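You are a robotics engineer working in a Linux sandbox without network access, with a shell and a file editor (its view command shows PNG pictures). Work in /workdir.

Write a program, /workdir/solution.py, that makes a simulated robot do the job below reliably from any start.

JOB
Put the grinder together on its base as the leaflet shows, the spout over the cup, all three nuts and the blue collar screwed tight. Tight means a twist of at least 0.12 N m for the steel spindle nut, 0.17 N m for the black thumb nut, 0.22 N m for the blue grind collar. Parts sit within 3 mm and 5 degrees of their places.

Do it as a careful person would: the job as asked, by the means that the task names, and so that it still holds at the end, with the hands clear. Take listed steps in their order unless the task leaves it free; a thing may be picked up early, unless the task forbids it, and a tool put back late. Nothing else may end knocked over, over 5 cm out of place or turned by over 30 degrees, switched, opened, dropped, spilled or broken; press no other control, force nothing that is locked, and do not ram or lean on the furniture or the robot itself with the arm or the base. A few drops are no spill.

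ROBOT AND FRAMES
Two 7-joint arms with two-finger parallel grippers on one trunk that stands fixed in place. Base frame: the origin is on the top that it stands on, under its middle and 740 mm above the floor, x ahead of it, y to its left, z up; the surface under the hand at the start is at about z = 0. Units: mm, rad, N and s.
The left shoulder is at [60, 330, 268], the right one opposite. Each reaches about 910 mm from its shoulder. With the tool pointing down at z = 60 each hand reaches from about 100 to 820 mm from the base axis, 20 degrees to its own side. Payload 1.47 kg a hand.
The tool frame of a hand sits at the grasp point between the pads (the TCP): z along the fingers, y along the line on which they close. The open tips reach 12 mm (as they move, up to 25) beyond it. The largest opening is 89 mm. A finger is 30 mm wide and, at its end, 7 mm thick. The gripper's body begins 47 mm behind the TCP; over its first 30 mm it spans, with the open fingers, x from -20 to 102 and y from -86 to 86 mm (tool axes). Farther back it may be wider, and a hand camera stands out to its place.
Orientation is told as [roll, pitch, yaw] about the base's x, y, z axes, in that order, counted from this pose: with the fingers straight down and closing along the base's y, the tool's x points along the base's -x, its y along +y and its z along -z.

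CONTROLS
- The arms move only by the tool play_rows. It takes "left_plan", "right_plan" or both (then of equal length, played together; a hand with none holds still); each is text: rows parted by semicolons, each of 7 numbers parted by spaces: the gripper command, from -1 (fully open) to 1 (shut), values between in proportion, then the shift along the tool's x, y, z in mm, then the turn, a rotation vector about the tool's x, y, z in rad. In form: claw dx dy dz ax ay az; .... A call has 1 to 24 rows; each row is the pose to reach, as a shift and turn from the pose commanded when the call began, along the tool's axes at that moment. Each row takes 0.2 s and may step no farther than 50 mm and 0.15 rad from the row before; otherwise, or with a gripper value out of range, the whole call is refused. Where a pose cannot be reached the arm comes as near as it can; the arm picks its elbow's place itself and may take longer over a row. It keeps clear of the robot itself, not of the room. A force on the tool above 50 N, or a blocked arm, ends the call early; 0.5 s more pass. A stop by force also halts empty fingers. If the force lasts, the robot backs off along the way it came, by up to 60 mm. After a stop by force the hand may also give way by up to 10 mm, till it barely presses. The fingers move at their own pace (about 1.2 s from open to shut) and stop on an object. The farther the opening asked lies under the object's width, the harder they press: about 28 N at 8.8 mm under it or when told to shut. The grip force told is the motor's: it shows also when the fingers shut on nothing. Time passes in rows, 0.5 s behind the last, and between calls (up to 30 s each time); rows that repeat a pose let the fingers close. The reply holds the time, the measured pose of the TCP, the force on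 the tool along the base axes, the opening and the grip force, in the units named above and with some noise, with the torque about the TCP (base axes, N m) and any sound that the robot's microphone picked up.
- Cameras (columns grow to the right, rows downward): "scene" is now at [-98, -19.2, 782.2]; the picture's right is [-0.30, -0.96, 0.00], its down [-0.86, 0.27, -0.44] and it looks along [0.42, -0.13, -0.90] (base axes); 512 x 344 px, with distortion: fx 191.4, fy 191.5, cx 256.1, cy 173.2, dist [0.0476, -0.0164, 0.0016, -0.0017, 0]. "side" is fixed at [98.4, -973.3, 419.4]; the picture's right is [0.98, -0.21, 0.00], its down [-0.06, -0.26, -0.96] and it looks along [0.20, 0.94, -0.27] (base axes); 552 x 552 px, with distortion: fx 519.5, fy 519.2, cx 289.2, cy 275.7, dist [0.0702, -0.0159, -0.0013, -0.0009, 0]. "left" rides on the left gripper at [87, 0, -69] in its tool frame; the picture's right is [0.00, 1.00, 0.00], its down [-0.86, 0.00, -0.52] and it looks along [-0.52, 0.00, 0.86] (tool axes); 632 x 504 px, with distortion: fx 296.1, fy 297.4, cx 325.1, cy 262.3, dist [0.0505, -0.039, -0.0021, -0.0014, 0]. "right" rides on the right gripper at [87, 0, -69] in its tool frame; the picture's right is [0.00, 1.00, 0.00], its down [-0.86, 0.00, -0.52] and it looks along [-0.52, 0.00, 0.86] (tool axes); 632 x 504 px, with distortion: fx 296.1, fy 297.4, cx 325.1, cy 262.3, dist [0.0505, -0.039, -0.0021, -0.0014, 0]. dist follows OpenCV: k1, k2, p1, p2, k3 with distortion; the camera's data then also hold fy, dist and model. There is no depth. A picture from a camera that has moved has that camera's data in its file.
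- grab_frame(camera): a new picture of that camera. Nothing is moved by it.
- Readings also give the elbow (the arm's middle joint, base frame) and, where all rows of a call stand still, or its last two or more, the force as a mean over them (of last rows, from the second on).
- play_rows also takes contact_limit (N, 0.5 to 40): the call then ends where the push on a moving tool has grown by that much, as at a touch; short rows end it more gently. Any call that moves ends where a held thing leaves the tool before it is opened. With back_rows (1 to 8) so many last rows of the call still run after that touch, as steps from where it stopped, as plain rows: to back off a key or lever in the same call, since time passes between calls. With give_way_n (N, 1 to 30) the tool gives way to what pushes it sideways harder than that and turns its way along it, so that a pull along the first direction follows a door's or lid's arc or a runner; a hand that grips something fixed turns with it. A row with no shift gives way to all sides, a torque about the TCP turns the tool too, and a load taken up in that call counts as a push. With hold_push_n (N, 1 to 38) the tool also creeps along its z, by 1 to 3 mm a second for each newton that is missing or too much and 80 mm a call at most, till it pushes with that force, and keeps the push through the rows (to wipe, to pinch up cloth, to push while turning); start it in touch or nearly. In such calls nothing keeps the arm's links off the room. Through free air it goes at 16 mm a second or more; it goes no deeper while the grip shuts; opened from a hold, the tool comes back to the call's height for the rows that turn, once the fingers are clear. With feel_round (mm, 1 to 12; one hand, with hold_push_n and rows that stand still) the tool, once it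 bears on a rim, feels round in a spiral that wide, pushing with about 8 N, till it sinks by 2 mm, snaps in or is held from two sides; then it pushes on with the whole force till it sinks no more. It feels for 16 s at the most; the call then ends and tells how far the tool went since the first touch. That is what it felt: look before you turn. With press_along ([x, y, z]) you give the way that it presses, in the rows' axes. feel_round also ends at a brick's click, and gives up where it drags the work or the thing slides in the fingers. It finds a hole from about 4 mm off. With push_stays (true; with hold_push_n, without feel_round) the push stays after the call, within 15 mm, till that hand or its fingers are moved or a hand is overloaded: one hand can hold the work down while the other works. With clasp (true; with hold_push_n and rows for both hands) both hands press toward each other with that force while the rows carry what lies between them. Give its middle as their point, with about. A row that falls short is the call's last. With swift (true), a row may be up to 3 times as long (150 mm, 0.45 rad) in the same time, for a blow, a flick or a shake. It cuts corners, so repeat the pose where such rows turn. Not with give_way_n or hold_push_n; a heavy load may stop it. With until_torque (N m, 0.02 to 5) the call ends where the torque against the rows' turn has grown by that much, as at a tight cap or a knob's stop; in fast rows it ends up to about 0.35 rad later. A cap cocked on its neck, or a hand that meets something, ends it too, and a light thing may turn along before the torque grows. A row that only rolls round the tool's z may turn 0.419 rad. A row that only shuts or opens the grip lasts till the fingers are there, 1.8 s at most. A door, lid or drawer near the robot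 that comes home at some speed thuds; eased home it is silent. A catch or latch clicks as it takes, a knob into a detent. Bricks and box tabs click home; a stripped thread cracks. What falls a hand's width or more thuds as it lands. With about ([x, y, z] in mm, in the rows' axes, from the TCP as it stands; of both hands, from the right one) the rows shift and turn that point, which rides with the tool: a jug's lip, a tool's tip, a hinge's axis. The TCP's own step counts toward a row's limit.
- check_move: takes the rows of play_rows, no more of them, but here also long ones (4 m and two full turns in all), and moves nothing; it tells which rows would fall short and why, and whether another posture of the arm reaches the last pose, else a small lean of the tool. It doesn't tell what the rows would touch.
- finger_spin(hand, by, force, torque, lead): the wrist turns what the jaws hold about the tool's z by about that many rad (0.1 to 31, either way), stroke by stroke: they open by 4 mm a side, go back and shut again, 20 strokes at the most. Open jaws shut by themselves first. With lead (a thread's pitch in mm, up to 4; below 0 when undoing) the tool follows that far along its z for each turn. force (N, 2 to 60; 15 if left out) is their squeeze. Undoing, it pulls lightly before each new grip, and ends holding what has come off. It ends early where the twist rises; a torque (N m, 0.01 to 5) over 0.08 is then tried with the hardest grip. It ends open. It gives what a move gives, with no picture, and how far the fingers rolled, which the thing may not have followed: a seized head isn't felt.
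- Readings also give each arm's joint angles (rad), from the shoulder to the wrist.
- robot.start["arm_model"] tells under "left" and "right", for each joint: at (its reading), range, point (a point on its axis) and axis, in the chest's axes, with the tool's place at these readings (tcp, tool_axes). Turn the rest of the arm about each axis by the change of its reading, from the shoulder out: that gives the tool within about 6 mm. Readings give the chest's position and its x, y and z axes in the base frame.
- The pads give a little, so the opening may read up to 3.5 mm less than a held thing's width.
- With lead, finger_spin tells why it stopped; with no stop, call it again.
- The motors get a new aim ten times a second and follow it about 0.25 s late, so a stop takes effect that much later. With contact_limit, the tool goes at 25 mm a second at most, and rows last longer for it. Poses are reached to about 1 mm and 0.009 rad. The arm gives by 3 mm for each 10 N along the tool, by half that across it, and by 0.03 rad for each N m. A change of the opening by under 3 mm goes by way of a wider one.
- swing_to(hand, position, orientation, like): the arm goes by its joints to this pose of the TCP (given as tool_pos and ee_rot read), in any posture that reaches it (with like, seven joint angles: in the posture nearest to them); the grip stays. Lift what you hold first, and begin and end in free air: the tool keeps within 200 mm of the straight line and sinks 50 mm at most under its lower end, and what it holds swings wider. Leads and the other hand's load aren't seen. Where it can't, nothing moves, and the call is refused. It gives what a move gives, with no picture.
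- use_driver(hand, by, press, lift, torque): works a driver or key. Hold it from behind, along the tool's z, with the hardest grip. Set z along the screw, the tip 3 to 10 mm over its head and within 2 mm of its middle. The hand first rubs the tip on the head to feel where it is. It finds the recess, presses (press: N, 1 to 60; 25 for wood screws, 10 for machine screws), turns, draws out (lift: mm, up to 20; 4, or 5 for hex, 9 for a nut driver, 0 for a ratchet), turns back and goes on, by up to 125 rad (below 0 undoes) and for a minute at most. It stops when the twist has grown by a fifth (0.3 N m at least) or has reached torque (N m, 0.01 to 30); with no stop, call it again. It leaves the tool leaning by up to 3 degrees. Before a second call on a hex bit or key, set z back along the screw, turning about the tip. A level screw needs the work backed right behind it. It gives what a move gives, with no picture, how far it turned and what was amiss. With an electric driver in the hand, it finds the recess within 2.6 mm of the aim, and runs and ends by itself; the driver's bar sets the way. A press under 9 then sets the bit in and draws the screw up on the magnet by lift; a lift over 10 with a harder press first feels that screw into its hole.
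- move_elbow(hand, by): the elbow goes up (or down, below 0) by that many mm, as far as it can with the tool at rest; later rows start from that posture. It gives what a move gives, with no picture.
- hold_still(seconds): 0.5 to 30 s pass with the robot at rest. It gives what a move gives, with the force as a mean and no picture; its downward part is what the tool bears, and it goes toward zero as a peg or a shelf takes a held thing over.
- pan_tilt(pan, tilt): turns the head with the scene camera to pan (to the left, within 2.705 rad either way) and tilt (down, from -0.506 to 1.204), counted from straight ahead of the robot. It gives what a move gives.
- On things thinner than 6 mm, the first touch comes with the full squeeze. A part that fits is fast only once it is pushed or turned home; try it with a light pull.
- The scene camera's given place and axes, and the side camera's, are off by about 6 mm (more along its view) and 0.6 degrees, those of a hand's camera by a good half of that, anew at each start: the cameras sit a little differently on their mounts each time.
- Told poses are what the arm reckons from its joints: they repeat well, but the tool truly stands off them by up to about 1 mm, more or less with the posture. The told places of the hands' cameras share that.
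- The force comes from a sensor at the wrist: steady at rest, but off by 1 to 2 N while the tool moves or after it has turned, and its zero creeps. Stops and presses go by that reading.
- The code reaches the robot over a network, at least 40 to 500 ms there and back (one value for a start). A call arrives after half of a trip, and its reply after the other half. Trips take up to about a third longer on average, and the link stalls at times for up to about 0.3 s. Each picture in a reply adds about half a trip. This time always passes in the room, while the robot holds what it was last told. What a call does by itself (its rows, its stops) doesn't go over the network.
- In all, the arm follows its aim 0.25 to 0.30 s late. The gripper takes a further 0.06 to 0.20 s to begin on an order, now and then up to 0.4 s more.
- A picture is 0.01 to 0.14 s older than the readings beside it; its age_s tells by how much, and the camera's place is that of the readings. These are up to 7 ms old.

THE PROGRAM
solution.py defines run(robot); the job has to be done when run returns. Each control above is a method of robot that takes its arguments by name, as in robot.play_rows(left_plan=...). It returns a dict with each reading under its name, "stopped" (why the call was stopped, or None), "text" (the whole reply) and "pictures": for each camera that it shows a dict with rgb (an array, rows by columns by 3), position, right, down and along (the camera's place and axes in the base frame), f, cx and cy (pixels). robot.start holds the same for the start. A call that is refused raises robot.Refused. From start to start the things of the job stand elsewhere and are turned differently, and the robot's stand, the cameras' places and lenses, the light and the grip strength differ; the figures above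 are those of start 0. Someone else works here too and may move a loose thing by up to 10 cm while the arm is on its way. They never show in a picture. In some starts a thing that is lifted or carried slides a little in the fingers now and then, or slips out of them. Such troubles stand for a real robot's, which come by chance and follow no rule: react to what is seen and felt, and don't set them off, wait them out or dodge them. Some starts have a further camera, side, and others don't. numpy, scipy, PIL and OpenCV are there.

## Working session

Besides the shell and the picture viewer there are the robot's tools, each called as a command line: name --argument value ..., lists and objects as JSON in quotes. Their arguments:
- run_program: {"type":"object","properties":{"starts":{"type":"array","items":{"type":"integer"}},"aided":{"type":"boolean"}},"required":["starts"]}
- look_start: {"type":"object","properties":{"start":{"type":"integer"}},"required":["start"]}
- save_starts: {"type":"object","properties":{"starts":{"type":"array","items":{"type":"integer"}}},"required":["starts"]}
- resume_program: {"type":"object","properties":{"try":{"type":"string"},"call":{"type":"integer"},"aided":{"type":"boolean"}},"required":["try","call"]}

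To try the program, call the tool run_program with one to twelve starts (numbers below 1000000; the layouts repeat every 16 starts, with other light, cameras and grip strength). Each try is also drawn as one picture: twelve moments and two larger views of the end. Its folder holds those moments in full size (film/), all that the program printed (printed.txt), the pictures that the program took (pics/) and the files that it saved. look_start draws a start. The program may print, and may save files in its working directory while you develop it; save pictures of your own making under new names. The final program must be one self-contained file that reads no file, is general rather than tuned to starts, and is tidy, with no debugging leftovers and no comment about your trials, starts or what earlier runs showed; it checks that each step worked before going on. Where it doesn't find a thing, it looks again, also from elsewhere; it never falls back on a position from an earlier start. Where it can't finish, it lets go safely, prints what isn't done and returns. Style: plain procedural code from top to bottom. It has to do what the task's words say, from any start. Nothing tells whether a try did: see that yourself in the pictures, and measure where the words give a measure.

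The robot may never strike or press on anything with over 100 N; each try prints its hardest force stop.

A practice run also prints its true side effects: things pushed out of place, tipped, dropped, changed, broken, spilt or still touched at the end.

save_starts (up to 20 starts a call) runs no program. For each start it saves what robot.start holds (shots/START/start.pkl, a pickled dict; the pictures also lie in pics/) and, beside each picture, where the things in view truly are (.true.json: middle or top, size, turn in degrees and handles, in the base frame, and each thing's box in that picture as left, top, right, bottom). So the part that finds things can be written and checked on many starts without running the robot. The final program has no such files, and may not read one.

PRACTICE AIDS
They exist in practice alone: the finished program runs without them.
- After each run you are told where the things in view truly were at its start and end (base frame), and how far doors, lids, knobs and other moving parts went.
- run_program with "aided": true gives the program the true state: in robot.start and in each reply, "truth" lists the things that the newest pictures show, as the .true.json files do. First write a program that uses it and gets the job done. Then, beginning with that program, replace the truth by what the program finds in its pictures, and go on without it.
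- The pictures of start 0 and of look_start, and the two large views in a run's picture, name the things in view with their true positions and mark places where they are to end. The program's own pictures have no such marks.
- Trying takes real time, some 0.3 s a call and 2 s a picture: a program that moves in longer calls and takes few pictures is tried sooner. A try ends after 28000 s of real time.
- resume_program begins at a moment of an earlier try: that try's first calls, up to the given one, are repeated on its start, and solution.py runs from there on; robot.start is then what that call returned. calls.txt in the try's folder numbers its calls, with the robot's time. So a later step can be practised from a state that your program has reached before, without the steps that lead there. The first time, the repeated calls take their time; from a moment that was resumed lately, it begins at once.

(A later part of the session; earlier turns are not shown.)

```bash
cd /workdir && cat src/2_vision.py src/3_find.py src/9_dev.py build.py
```

```text
# ---------------------------------------------------------------- geometry

def unit(angle):
    return np.stack([np.cos(angle), np.sin(angle)], -1)


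def wrap(angle):
    return (angle + np.pi) % (2 * np.pi) - np.pi


def heading(vector):
    return np.arctan2(vector[1], vector[0])


def turn(rotation_vector):
    return cv2.Rodrigues(np.array(rotation_vector, float))[0]


def with_z(xy, z):
    xy = np.asarray(xy, float)
    return np.concatenate([xy, np.broadcast_to(z, xy.shape[:-1])[..., None]], -1)


def upright(xy, z=0.0, yaw=0.0):
    """A pose is a thing's foot, its lean about x and about y, and then its yaw."""
    return np.array([xy[0], xy[1], z, 0, 0, yaw])


def axes_of(pose):
    return turn((0, 0, pose[5])) @ turn((pose[3], pose[4], 0))


def to_world(pose, points):
    return np.asarray(points) @ axes_of(pose).T + pose[:3]


def to_local(pose, points):
    return (np.asarray(points) - pose[:3]) @ axes_of(pose)


def grid(centre, reach, cell):
    steps = cell * np.arange(-int(reach / cell), int(reach / cell) + 1)
    return np.stack(np.meshgrid(centre[0] + steps, centre[1] + steps), -1)


def radius_of(kind):
    return max(OUTLINE[kind])[0]


def height_of(kind):
    return max(z for _, z in OUTLINE[kind])


def middle(kind, pose):
    return to_world(pose, (0, 0, height_of(kind) / 2))


def apart(kind, pose, xy):
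    return np.linalg.norm(middle(kind, pose)[:2] - xy)


def hull(kind, pose):
    """Points round the rims of a part, and at the tips of the housing's wings and spout."""
    points = [with_z(r * AROUND[::3], z) for r, z in OUTLINE[kind] if r > 6]
    if kind == 'housing':
        points += [[(x, side * y, 0) for side in (-1, 1)] for x, y in ((13, 79), (-13, 79), (-76, 11), (-52, 11))]
    return to_world(pose, np.concatenate(points))


def lowest(kind, pose):
    return hull(kind, pose)[:, 2].min()


def toppled(pose):
    return abs(pose[4]) > 0.1


def resting(kind, place, lean, yaw):
    """The pose of a part that rests at this lean with its middle over the place."""
    pose = np.array([0, 0, 0, 0, lean, yaw], float)
    pose[:3] = place - with_z(middle(kind, pose)[:2], lowest(kind, pose))
    return pose


# ---------------------------------------------------------------- pictures

def develop(raw):
    """Undistort a picture and note its grain and its camera."""
    lens = np.array([[raw['f'], 0, raw['cx']], [0, raw['fy'], raw['cy']], [0, 0, 1]])
    maps = cv2.initUndistortRectifyMap(lens, np.array(raw['dist'], float), None, lens,
                                       raw['rgb'].shape[1::-1], cv2.CV_32FC1)
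    image = cv2.remap(raw['rgb'], *maps, cv2.INTER_CUBIC, borderMode=cv2.BORDER_REPLICATE)
    rows = image[::7].astype(np.float32)
    grain = np.median(np.linalg.norm(rows[:, 2:] - rows[:, :-2], axis=-1))
    axes = Rotation.from_matrix(np.c_[raw['right'], raw['down'], raw['along']]).as_matrix()
    return dict(image=image, grain=max(grain, 1.5), lens=lens, axes=axes, eye=np.array(raw['position'], float))


def remount(pic, mount):
    """The same picture with its camera shifted and turned along its own axes."""
    return dict(pic, eye=pic['eye'] + pic['axes'] @ mount[:3], axes=pic['axes'] @ turn(mount[3:]))


def project(pic, points):
    rays = (points - pic['eye']) @ pic['axes'] @ pic['lens'].T
    return rays[..., :2] / np.maximum(rays[..., 2:], 1e-3)


def in_frame(pic, pixels, above_fingers=False):
    rows, columns = pic['image'].shape[:2]
    if above_fingers:
        rows = pic['lens'][1, 2] + 0.15 * pic['lens'][1, 1]
    return (pixels > 5).all(-1) & (pixels[..., 0] < columns - 6) & (pixels[..., 1] < rows - 6)


def sample(pic, pixels):
    flat = pixels.reshape(len(pixels), -1, 2).astype(np.float32)
    colours = cv2.remap(pic['image'].astype(np.float32), flat, None, cv2.INTER_CUBIC,
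                        borderMode=cv2.BORDER_REPLICATE)
    return colours.reshape(*pixels.shape[:-1], -1)


def plan_view(pic, cells, z):
    """The picture laid on the level plane at height z, one pixel for each cell of a grid."""
    cell = cells[0, 1, 0] - cells[0, 0, 0]
    plane = np.c_[[cell, 0, 0], [0, cell, 0], with_z(cells[0, 0], z) - pic['eye']]
    view = cv2.warpPerspective(pic['image'], pic['lens'] @ pic['axes'].T @ plane, cells.shape[1::-1],
                               flags=cv2.INTER_CUBIC | cv2.WARP_INVERSE_MAP, borderMode=cv2.BORDER_REPLICATE)
    return view.astype(np.float32)


def edge_field(view, grain):
    """Which way the edges run at each pixel, whichever side is darker: cosine and sine of twice their normal's angle."""
    view = cv2.GaussianBlur(np.float32(view), (0, 0), 0.7)
    dx, dy = (cv2.Sobel(view, -1, *order, scale=1 / 8) for order in ((1, 0), (0, 1)))
    xx, yy, xy = (cv2.GaussianBlur((a * b).sum(-1), (0, 0), 0.6) for a, b in ((dx, dx), (dy, dy), (dx, dy)))
    return np.dstack([xx - yy, 2 * xy]) / np.float32(xx + yy + (0.25 * grain) ** 2)[..., None]


# ---------------------------------------------------------------- edge models
# An edge model takes the camera's place in the thing's own frame and gives
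# curves of CURVE points each, and which of those points can be seen.

CURVE = 48
AROUND = unit(np.linspace(0, 2 * np.pi, CURVE, endpoint=False))


def unhidden(kind, curves, eye):
    """Which points the round body of this kind does not hide from the eye."""
    if kind == 'hopper':
        return np.ones(curves.shape[:-1], bool)
    solid = np.zeros((640, 160), np.uint8)
    cv2.fillPoly(solid, [np.int32(np.round((np.array(OUTLINE[kind]) + (0, 2)) * 4))], 1)
    solid = cv2.erode(solid, np.ones((3, 3), np.uint8))
    rays = eye - curves
    rays /= np.linalg.norm(rays, axis=-1, keepdims=True)
    path = curves[..., None, :] + rays[..., None, :] * np.geomspace(0.8, 70, 32)[:, None]
    column = np.minimum(np.hypot(path[..., 0], path[..., 1]) * 4 + 0.5, 159).astype(int)
    row = np.clip((path[..., 2] + 2) * 4 + 0.5, 0, 639).astype(int)
    return ~solid[row, column].any(-1)


def skin(kind, eye):
    """Points along and beside those rims of a part that the eye sees."""
    corners = np.array(OUTLINE[kind], float)
    section = [corner + step * unit(heading(neighbour - corner)) for shift in (-1, 1) for step in (0.3, 1, 1.7)
               for corner, neighbour in zip(corners, np.roll(corners, shift, 0))]
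    points = np.concatenate([with_z(r * unit(np.arange(0, 2 * np.pi, 1 / r)), z) for r, z in section if r > 2])
    return points[unhidden(kind, points, eye)]


def round_edges(kind, eye):
    corners = OUTLINE[kind]
    curves = [with_z(r * AROUND, z) for r, z in dict.fromkeys(corners) if r > 0]
    distance = np.hypot(*eye[:2])
    for (r, low), (r_high, high) in zip(corners, corners[1:]):
        if high - low > 6 and r > 0:
            grazing = (r + (r_high - r) * (eye[2] - low) / (high - low)) / (distance + 1e-6)
            for side in (-1, 1) if abs(grazing) < 0.8 else ():
                way = unit(heading(eye) + side * np.arccos(grazing))
                curves.append(np.linspace(with_z(r * way, low + 1), with_z(r_high * way, high - 1), CURVE))
    curves = np.array(curves)
    return curves, unhidden(kind, curves, eye)


def part_edges(kind, eye):
    curves, seen = round_edges(kind, eye)
    if kind != 'housing':
        return curves, seen
    wings = []
    for side in (-1, 1):
        wings.append(with_z(3.5 * AROUND + (0, side * STUD_OFFSET), 6))
        wings.append(np.linspace((-11, side * 79, 6), (11, side * 79, 6), CURVE))
        wings += [np.linspace((x, side * 34, 6), (x, side * 77, 6), CURVE) for x in (-13, 13)]
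    wings = np.array(wings)
    return np.concatenate([curves, wings]), np.concatenate([seen, unhidden(kind, wings, eye)])


def box_edges(eye):
    """The outline of the base's rounded top, as seen from above it."""
    curves, seen = [], []
    for across in (0, 1):
        for side in (-1, 1):
            centre = np.array([BOX_HALF[across], BOX_TOP]) - BOX_ROUND
            sight = np.array([side * eye[across], eye[2]]) - centre
            out, z = centre + BOX_ROUND * unit(heading(sight) - np.pi / 2)
            line = np.zeros((CURVE, 3))
            line[:, across] = side * out
            line[:, 1 - across] = np.linspace(-1, 1, CURVE) * (BOX_HALF[1 - across] - 8)
            line[:, 2] = z
            curves.append(line)
            seen.append(np.full(CURVE, sight[0] < BOX_ROUND - 2))
    return np.array(curves), np.array(seen)


def joined(*pieces):
    return tuple(np.concatenate(piece) for piece in zip(*pieces))


def studded_box_edges(eye):
    pieces = [box_edges(eye)]
    for side in (-1, 1):
        place = np.array([0, side * STUD_OFFSET, 0])
        curves, seen = round_edges('stud', eye - place)
        pieces.append((curves + place, seen))
    return joined(*pieces)


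def bare_base_edges(eye):
    return joined(studded_box_edges(eye), round_edges('spindle', eye))


# ---------------------------------------------------------------- fitting

def nearest_edges(pic, pixels, span):
    """For each point of the curves: the normal, the offset to the edge along it, and the edge's clarity."""
    along = np.gradient(pixels, axis=1)
    spacing = np.linalg.norm(along, axis=-1) + 1e-9
    along /= spacing[..., None]
    normal = along[..., ::-1] * (1, -1)
    steps = np.arange(-span - 1.5, span + 1.6, 0.5)
    across = pixels[..., None, :] + steps[:, None] * normal[..., None, :]
    colours = sum(sample(pic, across + k * along[..., None, :]) for k in (-1.2, 0, 1.2)) / 3
    colours = uniform_filter1d(colours, 3, axis=1)
    slope = np.linalg.norm(colours[..., 3:, :] - colours[..., :-3, :], axis=-1)
    steps = steps[3:] - 0.75
    before, here, after = slope[..., :-2], slope[..., 1:-1], slope[..., 2:]
    offsets = steps[1:-1] + 0.25 * np.clip((after - before) / np.maximum(2 * here - before - after, 1e-6), -1, 1)
    merit = here * ((here >= before) & (here >= after)) * np.exp(-(offsets / span) ** 2)
    best = merit.argmax(-1)[..., None]
    strength = np.take_along_axis(here * (merit > 0), best, -1)[..., 0] / pic['grain']
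    clarity = strength ** 2 / (strength ** 2 + 1.5 ** 2)
    return normal, np.take_along_axis(offsets, best, -1)[..., 0], clarity, np.minimum(spacing, 4) ** 0.5


def fit(pics, model, start, slack, spans=(3, 2, 1.5, 1.5)):
    """Move an edge model onto the edges in the pictures.

    start is a pose, or a pose followed by a change of the camera's mount; slack
    is how far each of its numbers may be off. Returns the fitted numbers and
    the share of the model that lies on clear edges.
    """
    def pixels_at(pic, curves, numbers):
        return project(remount(pic, numbers[6:]) if len(numbers) > 6 else pic, to_world(numbers, curves))

    nudges = np.diag(slack)[np.flatnonzero(slack)].astype(float)
    change = np.zeros(len(nudges))
    for span in spans:
        numbers = start + change @ nudges
        rows = []
        for pic in pics:
            curves, seen = model(to_local(numbers, pic['eye']))
            pixels = pixels_at(pic, curves, numbers)
            seen = seen & in_frame(pic, pixels)
            normal, offset, clarity, length = nearest_edges(pic, pixels, span)
            slopes = [((pixels_at(pic, curves, numbers + 0.01 * nudge) - pixels) * normal).sum(-1) * 100
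                      for nudge in nudges]
            rows.append(np.stack([offset, clarity, length, *slopes], -1)[seen])
        rows = np.concatenate(rows)
        if len(rows) < 20:
            return start, 0.0
        offset, clarity, length, slopes = *rows[:, :3].T, rows[:, 3:]
        miss = offset
        for scale in span * np.array([1, 0.6, 0.4, 0.3, 0.3]):
            weighted = slopes.T * (clarity * length / (1 + (miss / scale) ** 2) ** 2)
            step = np.linalg.solve(weighted @ slopes + np.eye(len(change)), weighted @ offset - change)
            miss = offset - slopes @ step
        change += step
    return start + change @ nudges, np.average(clarity * np.exp(-(miss / 0.9) ** 2), weights=length)


def best(fits):
    return max(fits, key=lambda fitted: fitted[1])


def fit_part(pics, kind, start, slack, spans=(3, 2, 1.5, 1.5)):
    return fit(pics, lambda eye: part_edges(kind, eye), start, slack, spans)


# ---------------------------------------------------------------- finding

def sight_base(pic, centre, reach):
    """The likeliest place of the navy box, with the black tray in front of it, and how well it shows."""
    cells = grid(centre, reach, 3.0)
    framed = in_frame(pic, project(pic, with_z(cells, BOX_TOP)))
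    near = np.linalg.norm(cells - centre, axis=-1) < 300
    table = np.percentile(plan_view(pic, cells, 0)[framed & near], 65, axis=0)
    navy = framed
    for z in (15, BOX_TOP):
        colour = plan_view(pic, cells, z) / table
        blueness = (colour[..., 2] - colour[..., 0]) / (colour.sum(-1) + 0.3)
        navy = np.minimum(navy, np.clip(blueness / 0.07, 0, 1) * (colour[..., 1] < 0.75))
    window = grid((0, 0), 120, 3.0)
    best = (-1,)
    for yaw in np.arange(0, np.pi, 0.04):
        outside = (abs(window @ unit(yaw + np.array([0, np.pi / 2])).T) - BOX_HALF).max(-1)
        inside, border = outside < 0, (outside > 0) & (outside < 18)
        score = cv2.filter2D(np.float32(navy), -1, np.float32(inside / inside.sum() - border / border.sum()))
        score *= cells[..., 0] > 130
        best = max(best, (score.max(), yaw, *cells.reshape(-1, 2)[score.argmax()]))
    score, yaw, *xy = best
    tray = with_z(grid((-CUP_OFFSET - 8, 0), 20, 5.0), 10)
    return score, min((upright(xy, 0, yaw - half) for half in (0, np.pi)),
                      key=lambda pose: np.median(sample(pic, project(pic, to_world(pose, tray)))))


def ring_evidence(pic, cells, kinds):
    """For each kind, how well the picture's edges form its rings about each cell of a grid."""
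    cell = cells[0, 1, 0] - cells[0, 0, 0]
    framed = in_frame(pic, project(pic, with_z(cells, 0)), True)
    field = cv2.split(edge_field(plan_view(pic, cells, 0), pic['grain']) * framed[..., None])
    nadir = (pic['eye'][:2] - cells[0, 0]) / cell
    evidence = {}
    for kind in kinds:
        evidence[kind] = 0
        for radius, z in RINGS[kind]:
            swell = pic['eye'][2] / (pic['eye'][2] - z)
            x, y = np.moveaxis(grid((0, 0), radius * swell + 2 * cell, cell), -1, 0)
            band = np.exp(-((np.hypot(x, y) - radius * swell) / (0.7 * cell)) ** 2)
            twice = 2 * np.arctan2(y, x)
            score = sum(cv2.filter2D(part, -1, np.float32(band * wave(twice) / band.sum()), borderType=cv2.BORDER_CONSTANT)
                        for part, wave in zip(field, (np.cos, np.sin)))
            score = cv2.warpAffine(score, np.c_[swell * np.eye(2), (1 - swell) * nadir], score.shape[::-1],
                                   flags=cv2.INTER_LINEAR | cv2.WARP_INVERSE_MAP)
            evidence[kind] += score / len(RINGS[kind])
    return evidence


def colour_match(kind, colours, table, spread):
    """How like the part's each colour is. From afar a part is paler, being blended with the table."""
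    brightness, *hue, own_spread = TINT[kind]
    red, green, blue = np.moveaxis(np.log((colours.clip(0) + 8) / (table + 8)), -1, 0)
    seen = np.stack([red - green, blue - green], -1)
    hues = hue * np.clip(seen @ hue / np.dot(hue, hue), 0.65, 1.2)[..., None]
    off_hue = np.linalg.norm(seen - hues, axis=-1) / (0.06 + 0.18 * np.linalg.norm(hues, axis=-1))
    return np.exp(-0.25 * (((green - brightness) / (own_spread + spread)) ** 2 + off_hue ** 2))


def table_colour(pic, xy, beyond):
    rings = np.concatenate([(beyond + gap) * AROUND for gap in (15, 30, 45)])
    colours = sample(pic, project(pic, with_z(xy + rings, 0)))
    return np.median(colours[np.argsort(colours.min(-1))[len(colours) // 2:-len(colours) // 6]], 0)


def top_match(pic, kind, xy):
    """The match in colour of a part that stands upright on the table."""
    radius, z = RINGS[kind][0]
    top = sample(pic, project(pic, with_z(xy + (radius - 2) * AROUND, z)))
    return colour_match(kind, np.median(top, 0), table_colour(pic, xy, radius_of(kind)), 0)


def skin_match(pic, kind, pose):
    """The match in colour of a part in any pose, some of whose sides are in the shade."""
    colours = sample(pic, project(pic, to_world(pose, skin(kind, to_local(pose, pic['eye'])))))
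    table = table_colour(pic, middle(kind, pose)[:2], radius_of(kind) + pose[2])
    return np.percentile(colour_match(kind, colours, table, 0.2), 70)


def housing_yaw(pic, xy):
    """The turn that puts the dark spout and the two wing holes where the picture shows them."""
    def brightness(points, z):
        return np.log(sample(pic, project(pic, with_z(xy + points, z)))[..., 1].clip(0) + 8)

    yaws = np.arange(0, 2 * np.pi, 0.03)
    spout = np.array([-along * unit(yaws) + across * unit(yaws + np.pi / 2)
                      for along in (45, 55, 65) for across in (-6, 0, 6)])
    score = -brightness(spout, 22).mean(0)
    for side in (-1, 1):
        holes = side * STUD_OFFSET * unit(yaws + np.pi / 2)
        score += 0.5 * (brightness(holes + 8 * AROUND[::6, None], 6).min(0) - brightness(holes[None], 6)[0]).clip(0)
    return wrap(yaws[score.argmax()])


def sight_parts(pic, kinds, centre, reach):
    """Everything about the centre that may be a part of these kinds, as (merit, kind, pose)."""
    cells = grid(centre, reach, max(1.0, pic['eye'][2] / 280))
    sightings = []
    for kind, evidence in ring_evidence(pic, cells, kinds).items():
        peaks = (evidence == maximum_filter(evidence, 15)) & (evidence > 0.2)
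        for strength, xy in sorted(zip(evidence[peaks], cells[peaks]), key=lambda peak: -peak[0])[:15]:
            match = top_match(pic, kind, xy)
            if strength * match < 0.15:
                continue
            winged = kind == 'housing'
            pose, quality = fit_part([pic], kind, upright(xy, 0, housing_yaw(pic, xy) if winged else 0),
                                     [2, 2, 0, 0, 0, 0.05 * winged])
            sightings.append((np.sqrt(strength * quality) * match, kind, pose))
    return sightings


def likely_spots(pic, kind, centre, reach, floor):
    """The places about the centre where the part's colour and bent edges crowd together, the likeliest first."""
    def blurred(cue):
        return cv2.GaussianBlur(np.float32(cue), (0, 0), 0.6 * radius_of(kind))

    cells, z = grid(centre, reach, 1.5), floor + height_of(kind) / 2
    framed = in_frame(pic, project(pic, with_z(cells, z)), True)
    view, table = plan_view(pic, cells, z), np.percentile(pic['image'], 65, axis=(0, 1))
    field = edge_field(view, 0.1 * table.mean()) * framed[..., None]
    score = blurred(np.linalg.norm(field, axis=-1)) - 0.7 * np.linalg.norm(blurred(field), axis=-1)
    score *= blurred(colour_match(kind, cv2.GaussianBlur(view, (0, 0), 1), table, 0.2) * framed)
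    peaks = (score == maximum_filter(score, 9)) & (score > 0.01)
    return with_z(cells[peaks][np.argsort(-score[peaks])], floor)


def outline_scores(pic, field, kind, pose, shifts):
    """How well the edges of a picture run along a part's, for each shift of its pose."""
    curves, seen = part_edges(kind, to_local(pose, pic['eye']))
    points = to_world(pose, curves)
    along = np.gradient(project(pic, points), axis=1)[seen][::3]
    waves = -unit(2 * heading(along.T)) * np.linalg.norm(along, axis=1, keepdims=True)
    found = sample(dict(image=field), project(pic, points[seen][::3] + shifts[:, None]))
    return found.reshape(len(shifts), -1) @ waves.ravel() / np.linalg.norm(waves, axis=1).sum()


def sight_fallen(pics, kind, place, steps):
    """The best match near a place for a part that may lie any way up, tried in so many steps: (merit, kind, pose)."""
    fields = [cv2.GaussianBlur(edge_field(pic['image'], pic['grain']), (0, 0),
                               0.6 * pic['lens'][0, 0] / np.linalg.norm(pic['eye'] - place)) for pic in pics]
    shifts = with_z(grid((0, 0), 0.6 * radius_of(kind) + 5, 1.5), 0).reshape(-1, 3)
    sightings = []
    for lean in np.linspace(0, np.pi, steps + 1)[:steps // 2 + 1 if kind in EITHER_WAY_UP else None]:
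        aslant = np.sin(lean) > 0.1
        turns = aslant or kind == 'housing'
        trials = []
        for yaw in np.linspace(0, 2 * np.pi, 5 * steps if turns else 1, endpoint=False):
            pose = resting(kind, place, lean, yaw)
            scores = np.mean([outline_scores(*view, kind, pose, shifts) for view in zip(pics, fields)], 0)
            trials.append((pose + np.r_[shifts[scores.argmax()], 0, 0, 0], scores.max()))
        pose, strength = best(trials)
        slack = [2, 2, 3 * (len(pics) > 1), 0, 0.15 * aslant, 0.1 * turns]
        pose, quality = fit_part(pics, kind, pose, slack, (6, 4, 3, 2, 1.5))
        pose[4] *= toppled(pose)
        merit = np.cbrt(strength * quality ** 2) * skin_match(pics[0], kind, pose)
        sightings.append((merit * (1 - 0.1 * aslant), kind, pose))
        if 'DBG' in job: job['DBG'].append((round(lean * 57.3), strength, quality, skin_match(pics[0], kind, pose), pose))  # dev
    return max(sightings, key=lambda sighting: sighting[0])


import pickle, time
np.set_printoptions(precision=2, suppress=True, linewidth=250, legacy='1.25')
T0 = time.time()


def note(*words):
    print(f"[{job['readings']['clock']:.0f}]", *words, file=open("notes.txt", "a"), flush=True)


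def keep(tag, hand, raw):
    job['shots'] = job.get('shots', 0) + 1
    state = {k: v for k, v in job.items() if k not in ('robot', 'readings', 'sightings')}
    if state['load']: state['load'] = {k: v for k, v in state['load'].items() if k not in ('pixels', 'pattern')}
    state['readings'] = {k: v for k, v in job['readings'].items() if k not in ('pictures', 'arm_model')}
    pickle.dump((tag, hand, dict(raw), state), open(f"s{job['shots']:03d}_{tag.replace(' ', '_')}.pkl", 'wb'))
import sys,re
src=''.join(open(f'/workdir/src/{f}.py').read() for f in('1_head','2_vision','3_find','4_room','5_job'))
if sys.argv[1]=='final':
    src=''.join(l for l in src.splitlines(True) if not l.rstrip().endswith('# dev')).replace('STEPS[:LAST]','STEPS')
    src=re.sub(r"picture\(hand, (?:'[a-z ]*'|tag)(?: \+ kind)?\)","picture(hand)",src).replace("def picture(hand, tag='')","def picture(hand)")
    src=re.sub(r", '(over|placed) '\)",")",src).replace("seat, tag):","seat):")
else: src+=open('/workdir/src/9_dev.py').read()+f'\nLAST = {sys.argv[1]}\n'
open('/workdir/solution.py','w').write(src); compile(src,'s','exec'); print(len(src.splitlines()),'lines')
```

```bash
cd /workdir && cat mk_ex.py; echo ------; cat t_inv.py; echo ------; cat x_drop2.py; echo -----; cat ed.py dr.py; grep -h -i "nothing" runs/023_start*/replies.txt | sort | uniq -c | sort -rn | head
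```

```text
from dr import *
import re
NAME={v:k for k,v in KIND.items()}
E=[]
for run in sorted(glob.glob('runs/023_*')):
    if 'start13' in run and 0: continue
    L=open(run+'/notes.txt').read().split('\n'); ex=[]; near=None
    for l in L:
        m=re.search(r'close \[\s*(\S+)\s+(\S+)\s*\]',l)
        if m: near=np.array([float(m[1]),float(m[2])])
        m=re.search(r'examined (\S+) \[(.*?)\] lean (\S+)',l)
        if m: ex.append((near,float(m[1]),np.array(m[2].split(),float),int(m[3])))
    P=[]
    for p in shots(os.path.basename(run),'close*'):
        st=pickle.load(open(p,'rb'))[3]; kind=os.path.basename(p)[11 if p.split('/')[-1][4]=='_' else 12:-4].replace('_',' ')
        if kind in st['fallen']: P.append((int(re.search(r'/s(\d+)_',p)[1]),p,kind,st.get('truth',[])))
    P.sort(key=lambda r:r[0]); assert len(P)==3*len(ex),(run,len(P),len(ex))
    for k,e in enumerate(ex):
        tri=P[3*k:3*k+3]; kind=tri[0][2]
        T=[t for r in tri for t in r[3] if t['name']==NAME[kind] and np.linalg.norm(np.array(t['centre'][:2])-e[0])<30]
        E.append(dict(paths=[r[1] for r in tri],kind=kind,near=e[0],merit=e[1],centre=e[2],lean=e[3],truth=T[-1] if T else None,hastruth=any(r[3] for r in tri)))
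pickle.dump(E,open('ex23.pkl','wb'))
import collections
for kind in NAME:
    M=[e for e in E if e['kind']==kind and e['hastruth']]
    print(kind.ljust(12),'T',[(e['merit'],e['lean'],e['truth']['tilt'],round(float(np.linalg.norm(e['centre']-e['truth']['centre'])))) for e in M if e['truth']][:40])
    print(' '*12,'F',sorted([e['merit'] for e in M if not e['truth']])[::-1][:25])
------
from dr import *
import sys,collections
K=sys.argv[1].replace('_',' ')
name={v:k for k,v in KIND.items()}[K]
out={0:[],180:[]}
for p in sorted(glob.glob(f'runs/023_*/s*_*{K.replace(" ","_")}.pkl')+glob.glob(f'runs/019_*/s*_fallen_{K.replace(" ","_")}.pkl')):
    tag=os.path.basename(p)[5:].split('_')[0]
    if tag not in sys.argv[2].split(','): continue
    hand,pic=shot(p)
    T=[t for t in job.get('truth',[]) if t['name']==name and t['foot_top_z'][0]<3 and (t['tilt']<3 or t['tilt']>177)]
    T=[t for t in T if np.linalg.norm(np.array(t['centre'])-pic['eye'])<230 and in_frame(pic,project(pic,np.array(t['centre'])))]
    if not T: continue
    t=T[0]; out[180*(t['tilt']>90)].append((p,pic,t))
ims=[]
for k in (0,180):
    L=out[k]; print(k,len(L)); L=L[::max(1,len(L)//8)][:8]
    row=[]
    for p,pic,t in L:
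        c=np.array(t['centre']); u=project(pic,c); s=296*radius_of(K)/np.linalg.norm(c-pic['eye'])*1.7; kk=150/s
        im=cv2.warpAffine(pic['image'][...,::-1],np.array([[kk,0,150-kk*u[0]],[0,kk,150-kk*u[1]]]),(300,300),flags=cv2.INTER_CUBIC)
        im=(255*(im/255.)**.6).astype('uint8'); cv2.putText(im,f'{k} {p[9:24]}',(2,12),0,.45,(0,0,255)); row.append(im)
    ims+=row+[np.zeros((300,300,3),'uint8')]*(-len(row)%4)
save(ims,4)
------

_command = command
def command(control, **arguments):
    reply = _command(control, **arguments)
    if 'truth' in reply and control == 'grab_frame': job['truth'] = reply['truth']
    return reply

NAME = {'cup':'copper grounds cup','bush':'brass bush','sweeper':'white sweeper wheel','cone':'cone burr','worm':'green feed worm','spindle nut':'steel spindle nut','housing':'burr housing','thumb nut':'black thumb nut','ring':'grey ring burr','collar':'blue grind collar','seal':'red throat seal','hopper':'clear bean hopper','guard':'yellow finger guard','lid':'black hopper lid'}

def drop_on_way(hand, goal, rng):
    corners = np.array([stance_now(hand), *route(hand, goal)])
    corners[:, 3] = np.unwrap(corners[:, 3])
    path = []
    for start, end in zip(corners, corners[1:]):
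        rows = max(np.linalg.norm((end - start)[:3]) / 42, np.linalg.norm((end - start)[3:]) / 0.13)
        path += list(np.linspace(start, end, int(rows) + 2)[1:])
    k = int(rng.integers(1, min(len(path), 19)))
    moves = moves_to(hand, (path + 4 * path[-1:])[:k + 5])
    claw = 1 - 2 * min(job['load']['width'] + 14, OPEN) / OPEN
    text = '; '.join(' '.join(f'{v:.4f}' for v in (1 if i < k else claw, *m)) for i, m in enumerate(moves))
    job['opening'][hand] = job['load']['width'] + 14
    stopped = command('play_rows', **{hand + '_plan': text})['stopped']
    return k, len(path), load_points(path[k]).mean(0), stopped


def truth_of(kind):
    return [(np.round(t['centre']), t['tilt'], np.round(to_local(job['base'], t['centre'])[:2])) for t in job['truth'] if t['name'].startswith(NAME[kind])]

_keep = keep
def keep(tag, hand, raw):
    _keep(tag, hand, raw)
    if tag == 'survey' and job.get('dropped'): note('   view', stance_now(hand), truth_of(job['dropped']))
    pickle.dump(job['sightings'], open(f"q{job['shots']:03d}.pkl", 'wb'))

def run(robot):
    job.update(robot=robot, readings=robot.start, base=None, load=None, fitted=[], sightings=[], misses=[], fallen=set(),
               loose=[step[0] for step in STEPS], opening=dict.fromkeys(SHOULDER, OPEN), mount={hand: np.zeros(6) for hand in SHOULDER})
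    job['failed grips'] = []
    get_ready()
    rng = np.random.default_rng(int(job['base'][0] * 1000))
    building = True
    for kind, seat, entry, rest, host in STEPS:
        note('PART', kind)
        job['dropped'] = None
        try:
            hand = pick_up(kind)
            goal = np.array([*seat_xy(seat if kind != 'cup' else (-57, 0)), 215, work_yaw(kind), 0])
            k, n, at, stopped = drop_on_way(hand, goal, rng)
            note('DROP', kind, 'row', k, 'of', n, 'at', at, to_local(job['base'], at)[:2], 'real' if stopped else '')
            job['dropped'] = kind
            t0 = job['readings']['clock']
            give_up_load()
            first = truth_of(kind)
            pick_up(kind)
            note('RECOVERED', kind, first, round(job['readings']['clock'] - t0))
            print('recovered', kind, [f[1] for f in first], round(job['readings']['clock'] - t0))
            job['dropped'] = None
            if building:
                fit_on(kind, seat, entry, rest, host)
            else:
                set_down()
                job['loose'].remove(kind)
                job['loose'].append(kind)
        except (RuntimeError, robot.Refused) as e:
            note('FAILED', kind, e); print('FAILED', kind, e)
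            building = False
            job['fallen'].discard(kind)
            if job['load']: set_down()
    withdraw()
-----
import re
def sub(path, old, new):
    path='/workdir/src/'+path+'.py'
    s=open(path).read(); assert s.count(old)==1,(path,old[:60],s.count(old)); open(path,'w').write(s.replace(old,new))
def subfn(path,name,new):
    path='/workdir/src/'+path+'.py'
    s=open(path).read(); m=re.search(rf'^def {name}\(.*?(?=^\n\n(?:def |# ---)|\Z)',s,re.S|re.M); assert m,name
    open(path,'w').write(s[:m.start()]+new.strip('\n')+'\n'+s[m.end():])
# dev env for looking at pictures dumped by a run
from dv import *
import dv
G=dv.__dict__
for f in('4_room','5_job'): exec(open(f'/workdir/src/{f}.py').read(),G)
def note(*w): print(*w)
G['note']=note
globals().update({k:v for k,v in G.items() if not k.startswith('__')})
def shot(path):
    tag,hand,raw,state=pickle.load(open(path,'rb')); job.clear(); job.update(state); job['sightings']=[]
    pic=develop(raw); pic['eye']=reading(hand,'tool_pos')-pic['axes']@TCP_IN_CAMERA
    return hand,remount(pic,job['mount'][hand])
def shots(run,pat='*'): return sorted(glob.glob(f'/workdir/runs/{run}/s[0-9]*_{pat}.pkl'))
def save(ims,cols,name='a'):
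    h=max(i.shape[0] for i in ims); w=max(i.shape[1] for i in ims); rows=-(-len(ims)//cols)
    out=np.zeros((rows*h,cols*w,3),'uint8')
    for k,i in enumerate(ims): out[k//cols*h:k//cols*h+i.shape[0],k%cols*w:k%cols*w+i.shape[1]]=i
    cv2.imwrite(f'/workdir/v/{name}.png',out)
     14 stopped: the jaws are shut, and hold nothing
      2 stopped: the grip shut on nothing
```

```bash
cd /workdir && for s in runs/023_start*; do [ -d $s ] && grep -A4 -E "  grip .* room -" $s/notes.txt | grep -E "grip|low|shut|stop|gap" | cut -c1-170 | sed "s|^|$(basename $s) |"; done | head -80
```

```text
023_start0 [1073]   grip worm right r 110 roll 2.4 tilt 0.7 room -10
023_start0 [1082]   low [-11.31   3.46  26.38] dz 2.6 shift [-0.15 -0.1  -0.12] 0.37
023_start0 [1084]   shut 12.0 [-11.9    3.41  27.07] shift [-0.5  -0.6  -0.43] -0.7 0.33
023_start0 [1639]   grip thumb nut left r 483 roll -0.2 tilt 0.0 room -2
023_start0 [1647]   low [-9.06 -7.82 14.77] dz 0.3 shift [-0.39  0.12  0.  ] 0.27
023_start0 [1649]   shut 22.0 [-9.12 -7.9  15.17] shift [-0.5  -0.11 -0.  ] 3.7 0.28
023_start0 [1652]   stop play_rows stopped in row 6 (left hand): the held thing left the tool; the commanded pose is now the measured one
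023_start0 [3379]   grip hopper right r 457 roll -0.6 tilt 0.9 room -9
023_start0 [3395]   stop play_rows stopped in row 24 (right hand): the force on the tool passed its limit at 56 N (the readings are from after the stop); the commanded pose is now t
023_start0 [3396]   stop play_rows stopped in row 1 (right hand): the arm was blocked (hand on something outside); the commanded pose is now the measured one
023_start0 [3397]   stop play_rows stopped in row 2 (right hand): the arm was blocked (hand on something outside); the commanded pose is now the measured one
023_start0 [3397]   low [-37.39  -5.27 124.4 ] dz 69.6 shift [ 0.23 -0.64  0.29] 0.15
023_start0 [3766]   grip hopper right r 60 roll 2.8 tilt 0.9 room -18
023_start0 [3782]   stop play_rows stopped in row 4 (right hand): the force on the tool changed by as much as was asked; the commanded pose now lies on the row's line, as far along 
023_start0 [3783]   stop play_rows stopped in row 2 (right hand): the force on the tool changed by as much as was asked; the commanded pose now lies on the row's line, as far along 
023_start0 [3783]   low [34.38  0.16 77.4 ] dz 25.0 shift [-0.12 -0.67 -0.14] 0.25
023_start10 [1479]   grip spindle nut right r 369 roll 0.2 tilt -0.15 room -12
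023_start10 [1484]   stop play_rows stopped in row 15 (right hand): the force on the tool passed its limit at 50 N (the readings are from after the stop); the commanded pose is now t
023_start10 [1485]   stop play_rows stopped in row 2 (right hand): the force on the tool changed by as much as was asked; the commanded pose now lies on the row's line, as far along 
023_start10 [1486]   stop play_rows stopped in row 2 (right hand): the force on the tool changed by as much as was asked; the commanded pose now lies on the row's line, as far along 
023_start10 [1486]   low [19.3  -0.04 82.64] dz 66.9 shift [-0.32  1.4   0.05] 0.26
023_start12 [1355]   grip thumb nut right r 408 roll -0.2 tilt 0.0 room -4
023_start12 [1363]   low [ 0.31  0.5  33.05] dz 0.1 shift [ 0.26 -0.23  0.  ] 0.37
023_start12 [1365]   shut 24.0 [-2.39 -0.   33.94] shift [0.78 0.12 0.  ] 0.0 0.39
023_start13 [1243]   grip spindle nut right r 419 roll 0.1 tilt 0.0 room -9
023_start13 [1248]   stop play_rows stopped in row 16 (right hand): the force on the tool passed its limit at 50 N (the readings are from after the stop); the commanded pose is now t
023_start13 [1249]   stop play_rows stopped in row 2 (right hand): the force on the tool changed by as much as was asked; the commanded pose now lies on the row's line, as far along 
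023_start13 [1250]   stop play_rows stopped in row 2 (right hand): the force on the tool changed by as much as was asked; the commanded pose now lies on the row's line, as far along 
023_start13 [1250]   low [-2.75  1.09 91.89] dz 76.8 shift [-0.45 -0.28  0.  ] 0.53
023_start13 [1326]   grip spindle nut right r 419 roll 0.2 tilt 0.3 room -9
023_start13 [1331]   stop play_rows stopped in row 16 (right hand): the force on the tool passed its limit at 50 N (the readings are from after the stop); the commanded pose is now t
023_start13 [1332]   stop play_rows stopped in row 2 (right hand): the force on the tool changed by as much as was asked; the commanded pose now lies on the row's line, as far along 
023_start13 [1333]   stop play_rows stopped in row 2 (right hand): the force on the tool changed by as much as was asked; the commanded pose now lies on the row's line, as far along 
023_start13 [1333]   low [-16.37  -1.3   94.36] dz 76.7 shift [0.35 0.17 0.11] 0.64
023_start13 [1380]   grip spindle nut right r 418 roll 0.2 tilt -0.6 room -9
023_start13 [1387]   stop play_rows stopped in row 3 (right hand): the force on the tool changed by as much as was asked; the commanded pose now lies on the row's line, as far along 
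023_start13 [1388]   stop play_rows stopped in row 2 (right hand): the force on the tool changed by as much as was asked; the commanded pose now lies on the row's line, as far along 
023_start13 [1388]   low [12.4  -3.09 42.44] dz 22.1 shift [-1.7   0.36  1.17] 0.52
023_start13 [3033]   grip hopper right r 286 roll 1.1 tilt -0.15 room -7
023_start13 [3046]   stop play_rows stopped in row 2 (right hand): the force on the tool changed by as much as was asked; the commanded pose now lies on the row's line, as far along 
023_start13 [3047]   stop play_rows stopped in row 2 (right hand): the force on the tool changed by as much as was asked; the commanded pose now lies on the row's line, as far along 
023_start13 [3047]   low [-35.19  -0.8   88.07] dz 50.4 shift [-0.51  1.78  0.08] 0.17
023_start13 [3078]   grip hopper right r 291 roll 1.2 tilt 0.0 room -11
023_start13 [3090]   stop play_rows stopped in row 2 (right hand): the force on the tool changed by as much as was asked; the commanded pose now lies on the row's line, as far along 
023_start13 [3091]   stop play_rows stopped in row 2 (right hand): the force on the tool changed by as much as was asked; the commanded pose now lies on the row's line, as far along 
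023_start13 [3091]   low [-55.1   -1.47  79.02] dz 50.6 shift [0.93 2.35 0.01] 0.14
023_start13 [3121]   grip hopper right r 290 roll 1.2 tilt 0.3 room -10
023_start13 [3134]   stop play_rows stopped in row 3 (right hand): the force on the tool changed by as much as was asked; the commanded pose now lies on the row's line, as far along 
023_start13 [3135]   stop play_rows stopped in row 2 (right hand): the force on the tool changed by as much as was asked; the commanded pose now lies on the row's line, as far along 
023_start13 [3135]   low [-56.14  -0.1   64.98] dz 45.1 shift [0.09 1.79 0.03] 0.17
023_start13 [3164]   grip hopper right r 286 roll -1.9 tilt 0.5 room -4
023_start13 [3182]   stop play_rows stopped in row 2 (right hand): the force on the tool changed by as much as was asked; the commanded pose now lies on the row's line, as far along 
023_start13 [3183]   stop play_rows stopped in row 2 (right hand): the force on the tool changed by as much as was asked; the commanded pose now lies on the row's line, as far along 
023_start13 [3183]   low [ 20.68   1.51 105.8 ] dz 49.1 shift [-0.56 -0.76 -0.29] 0.21
```

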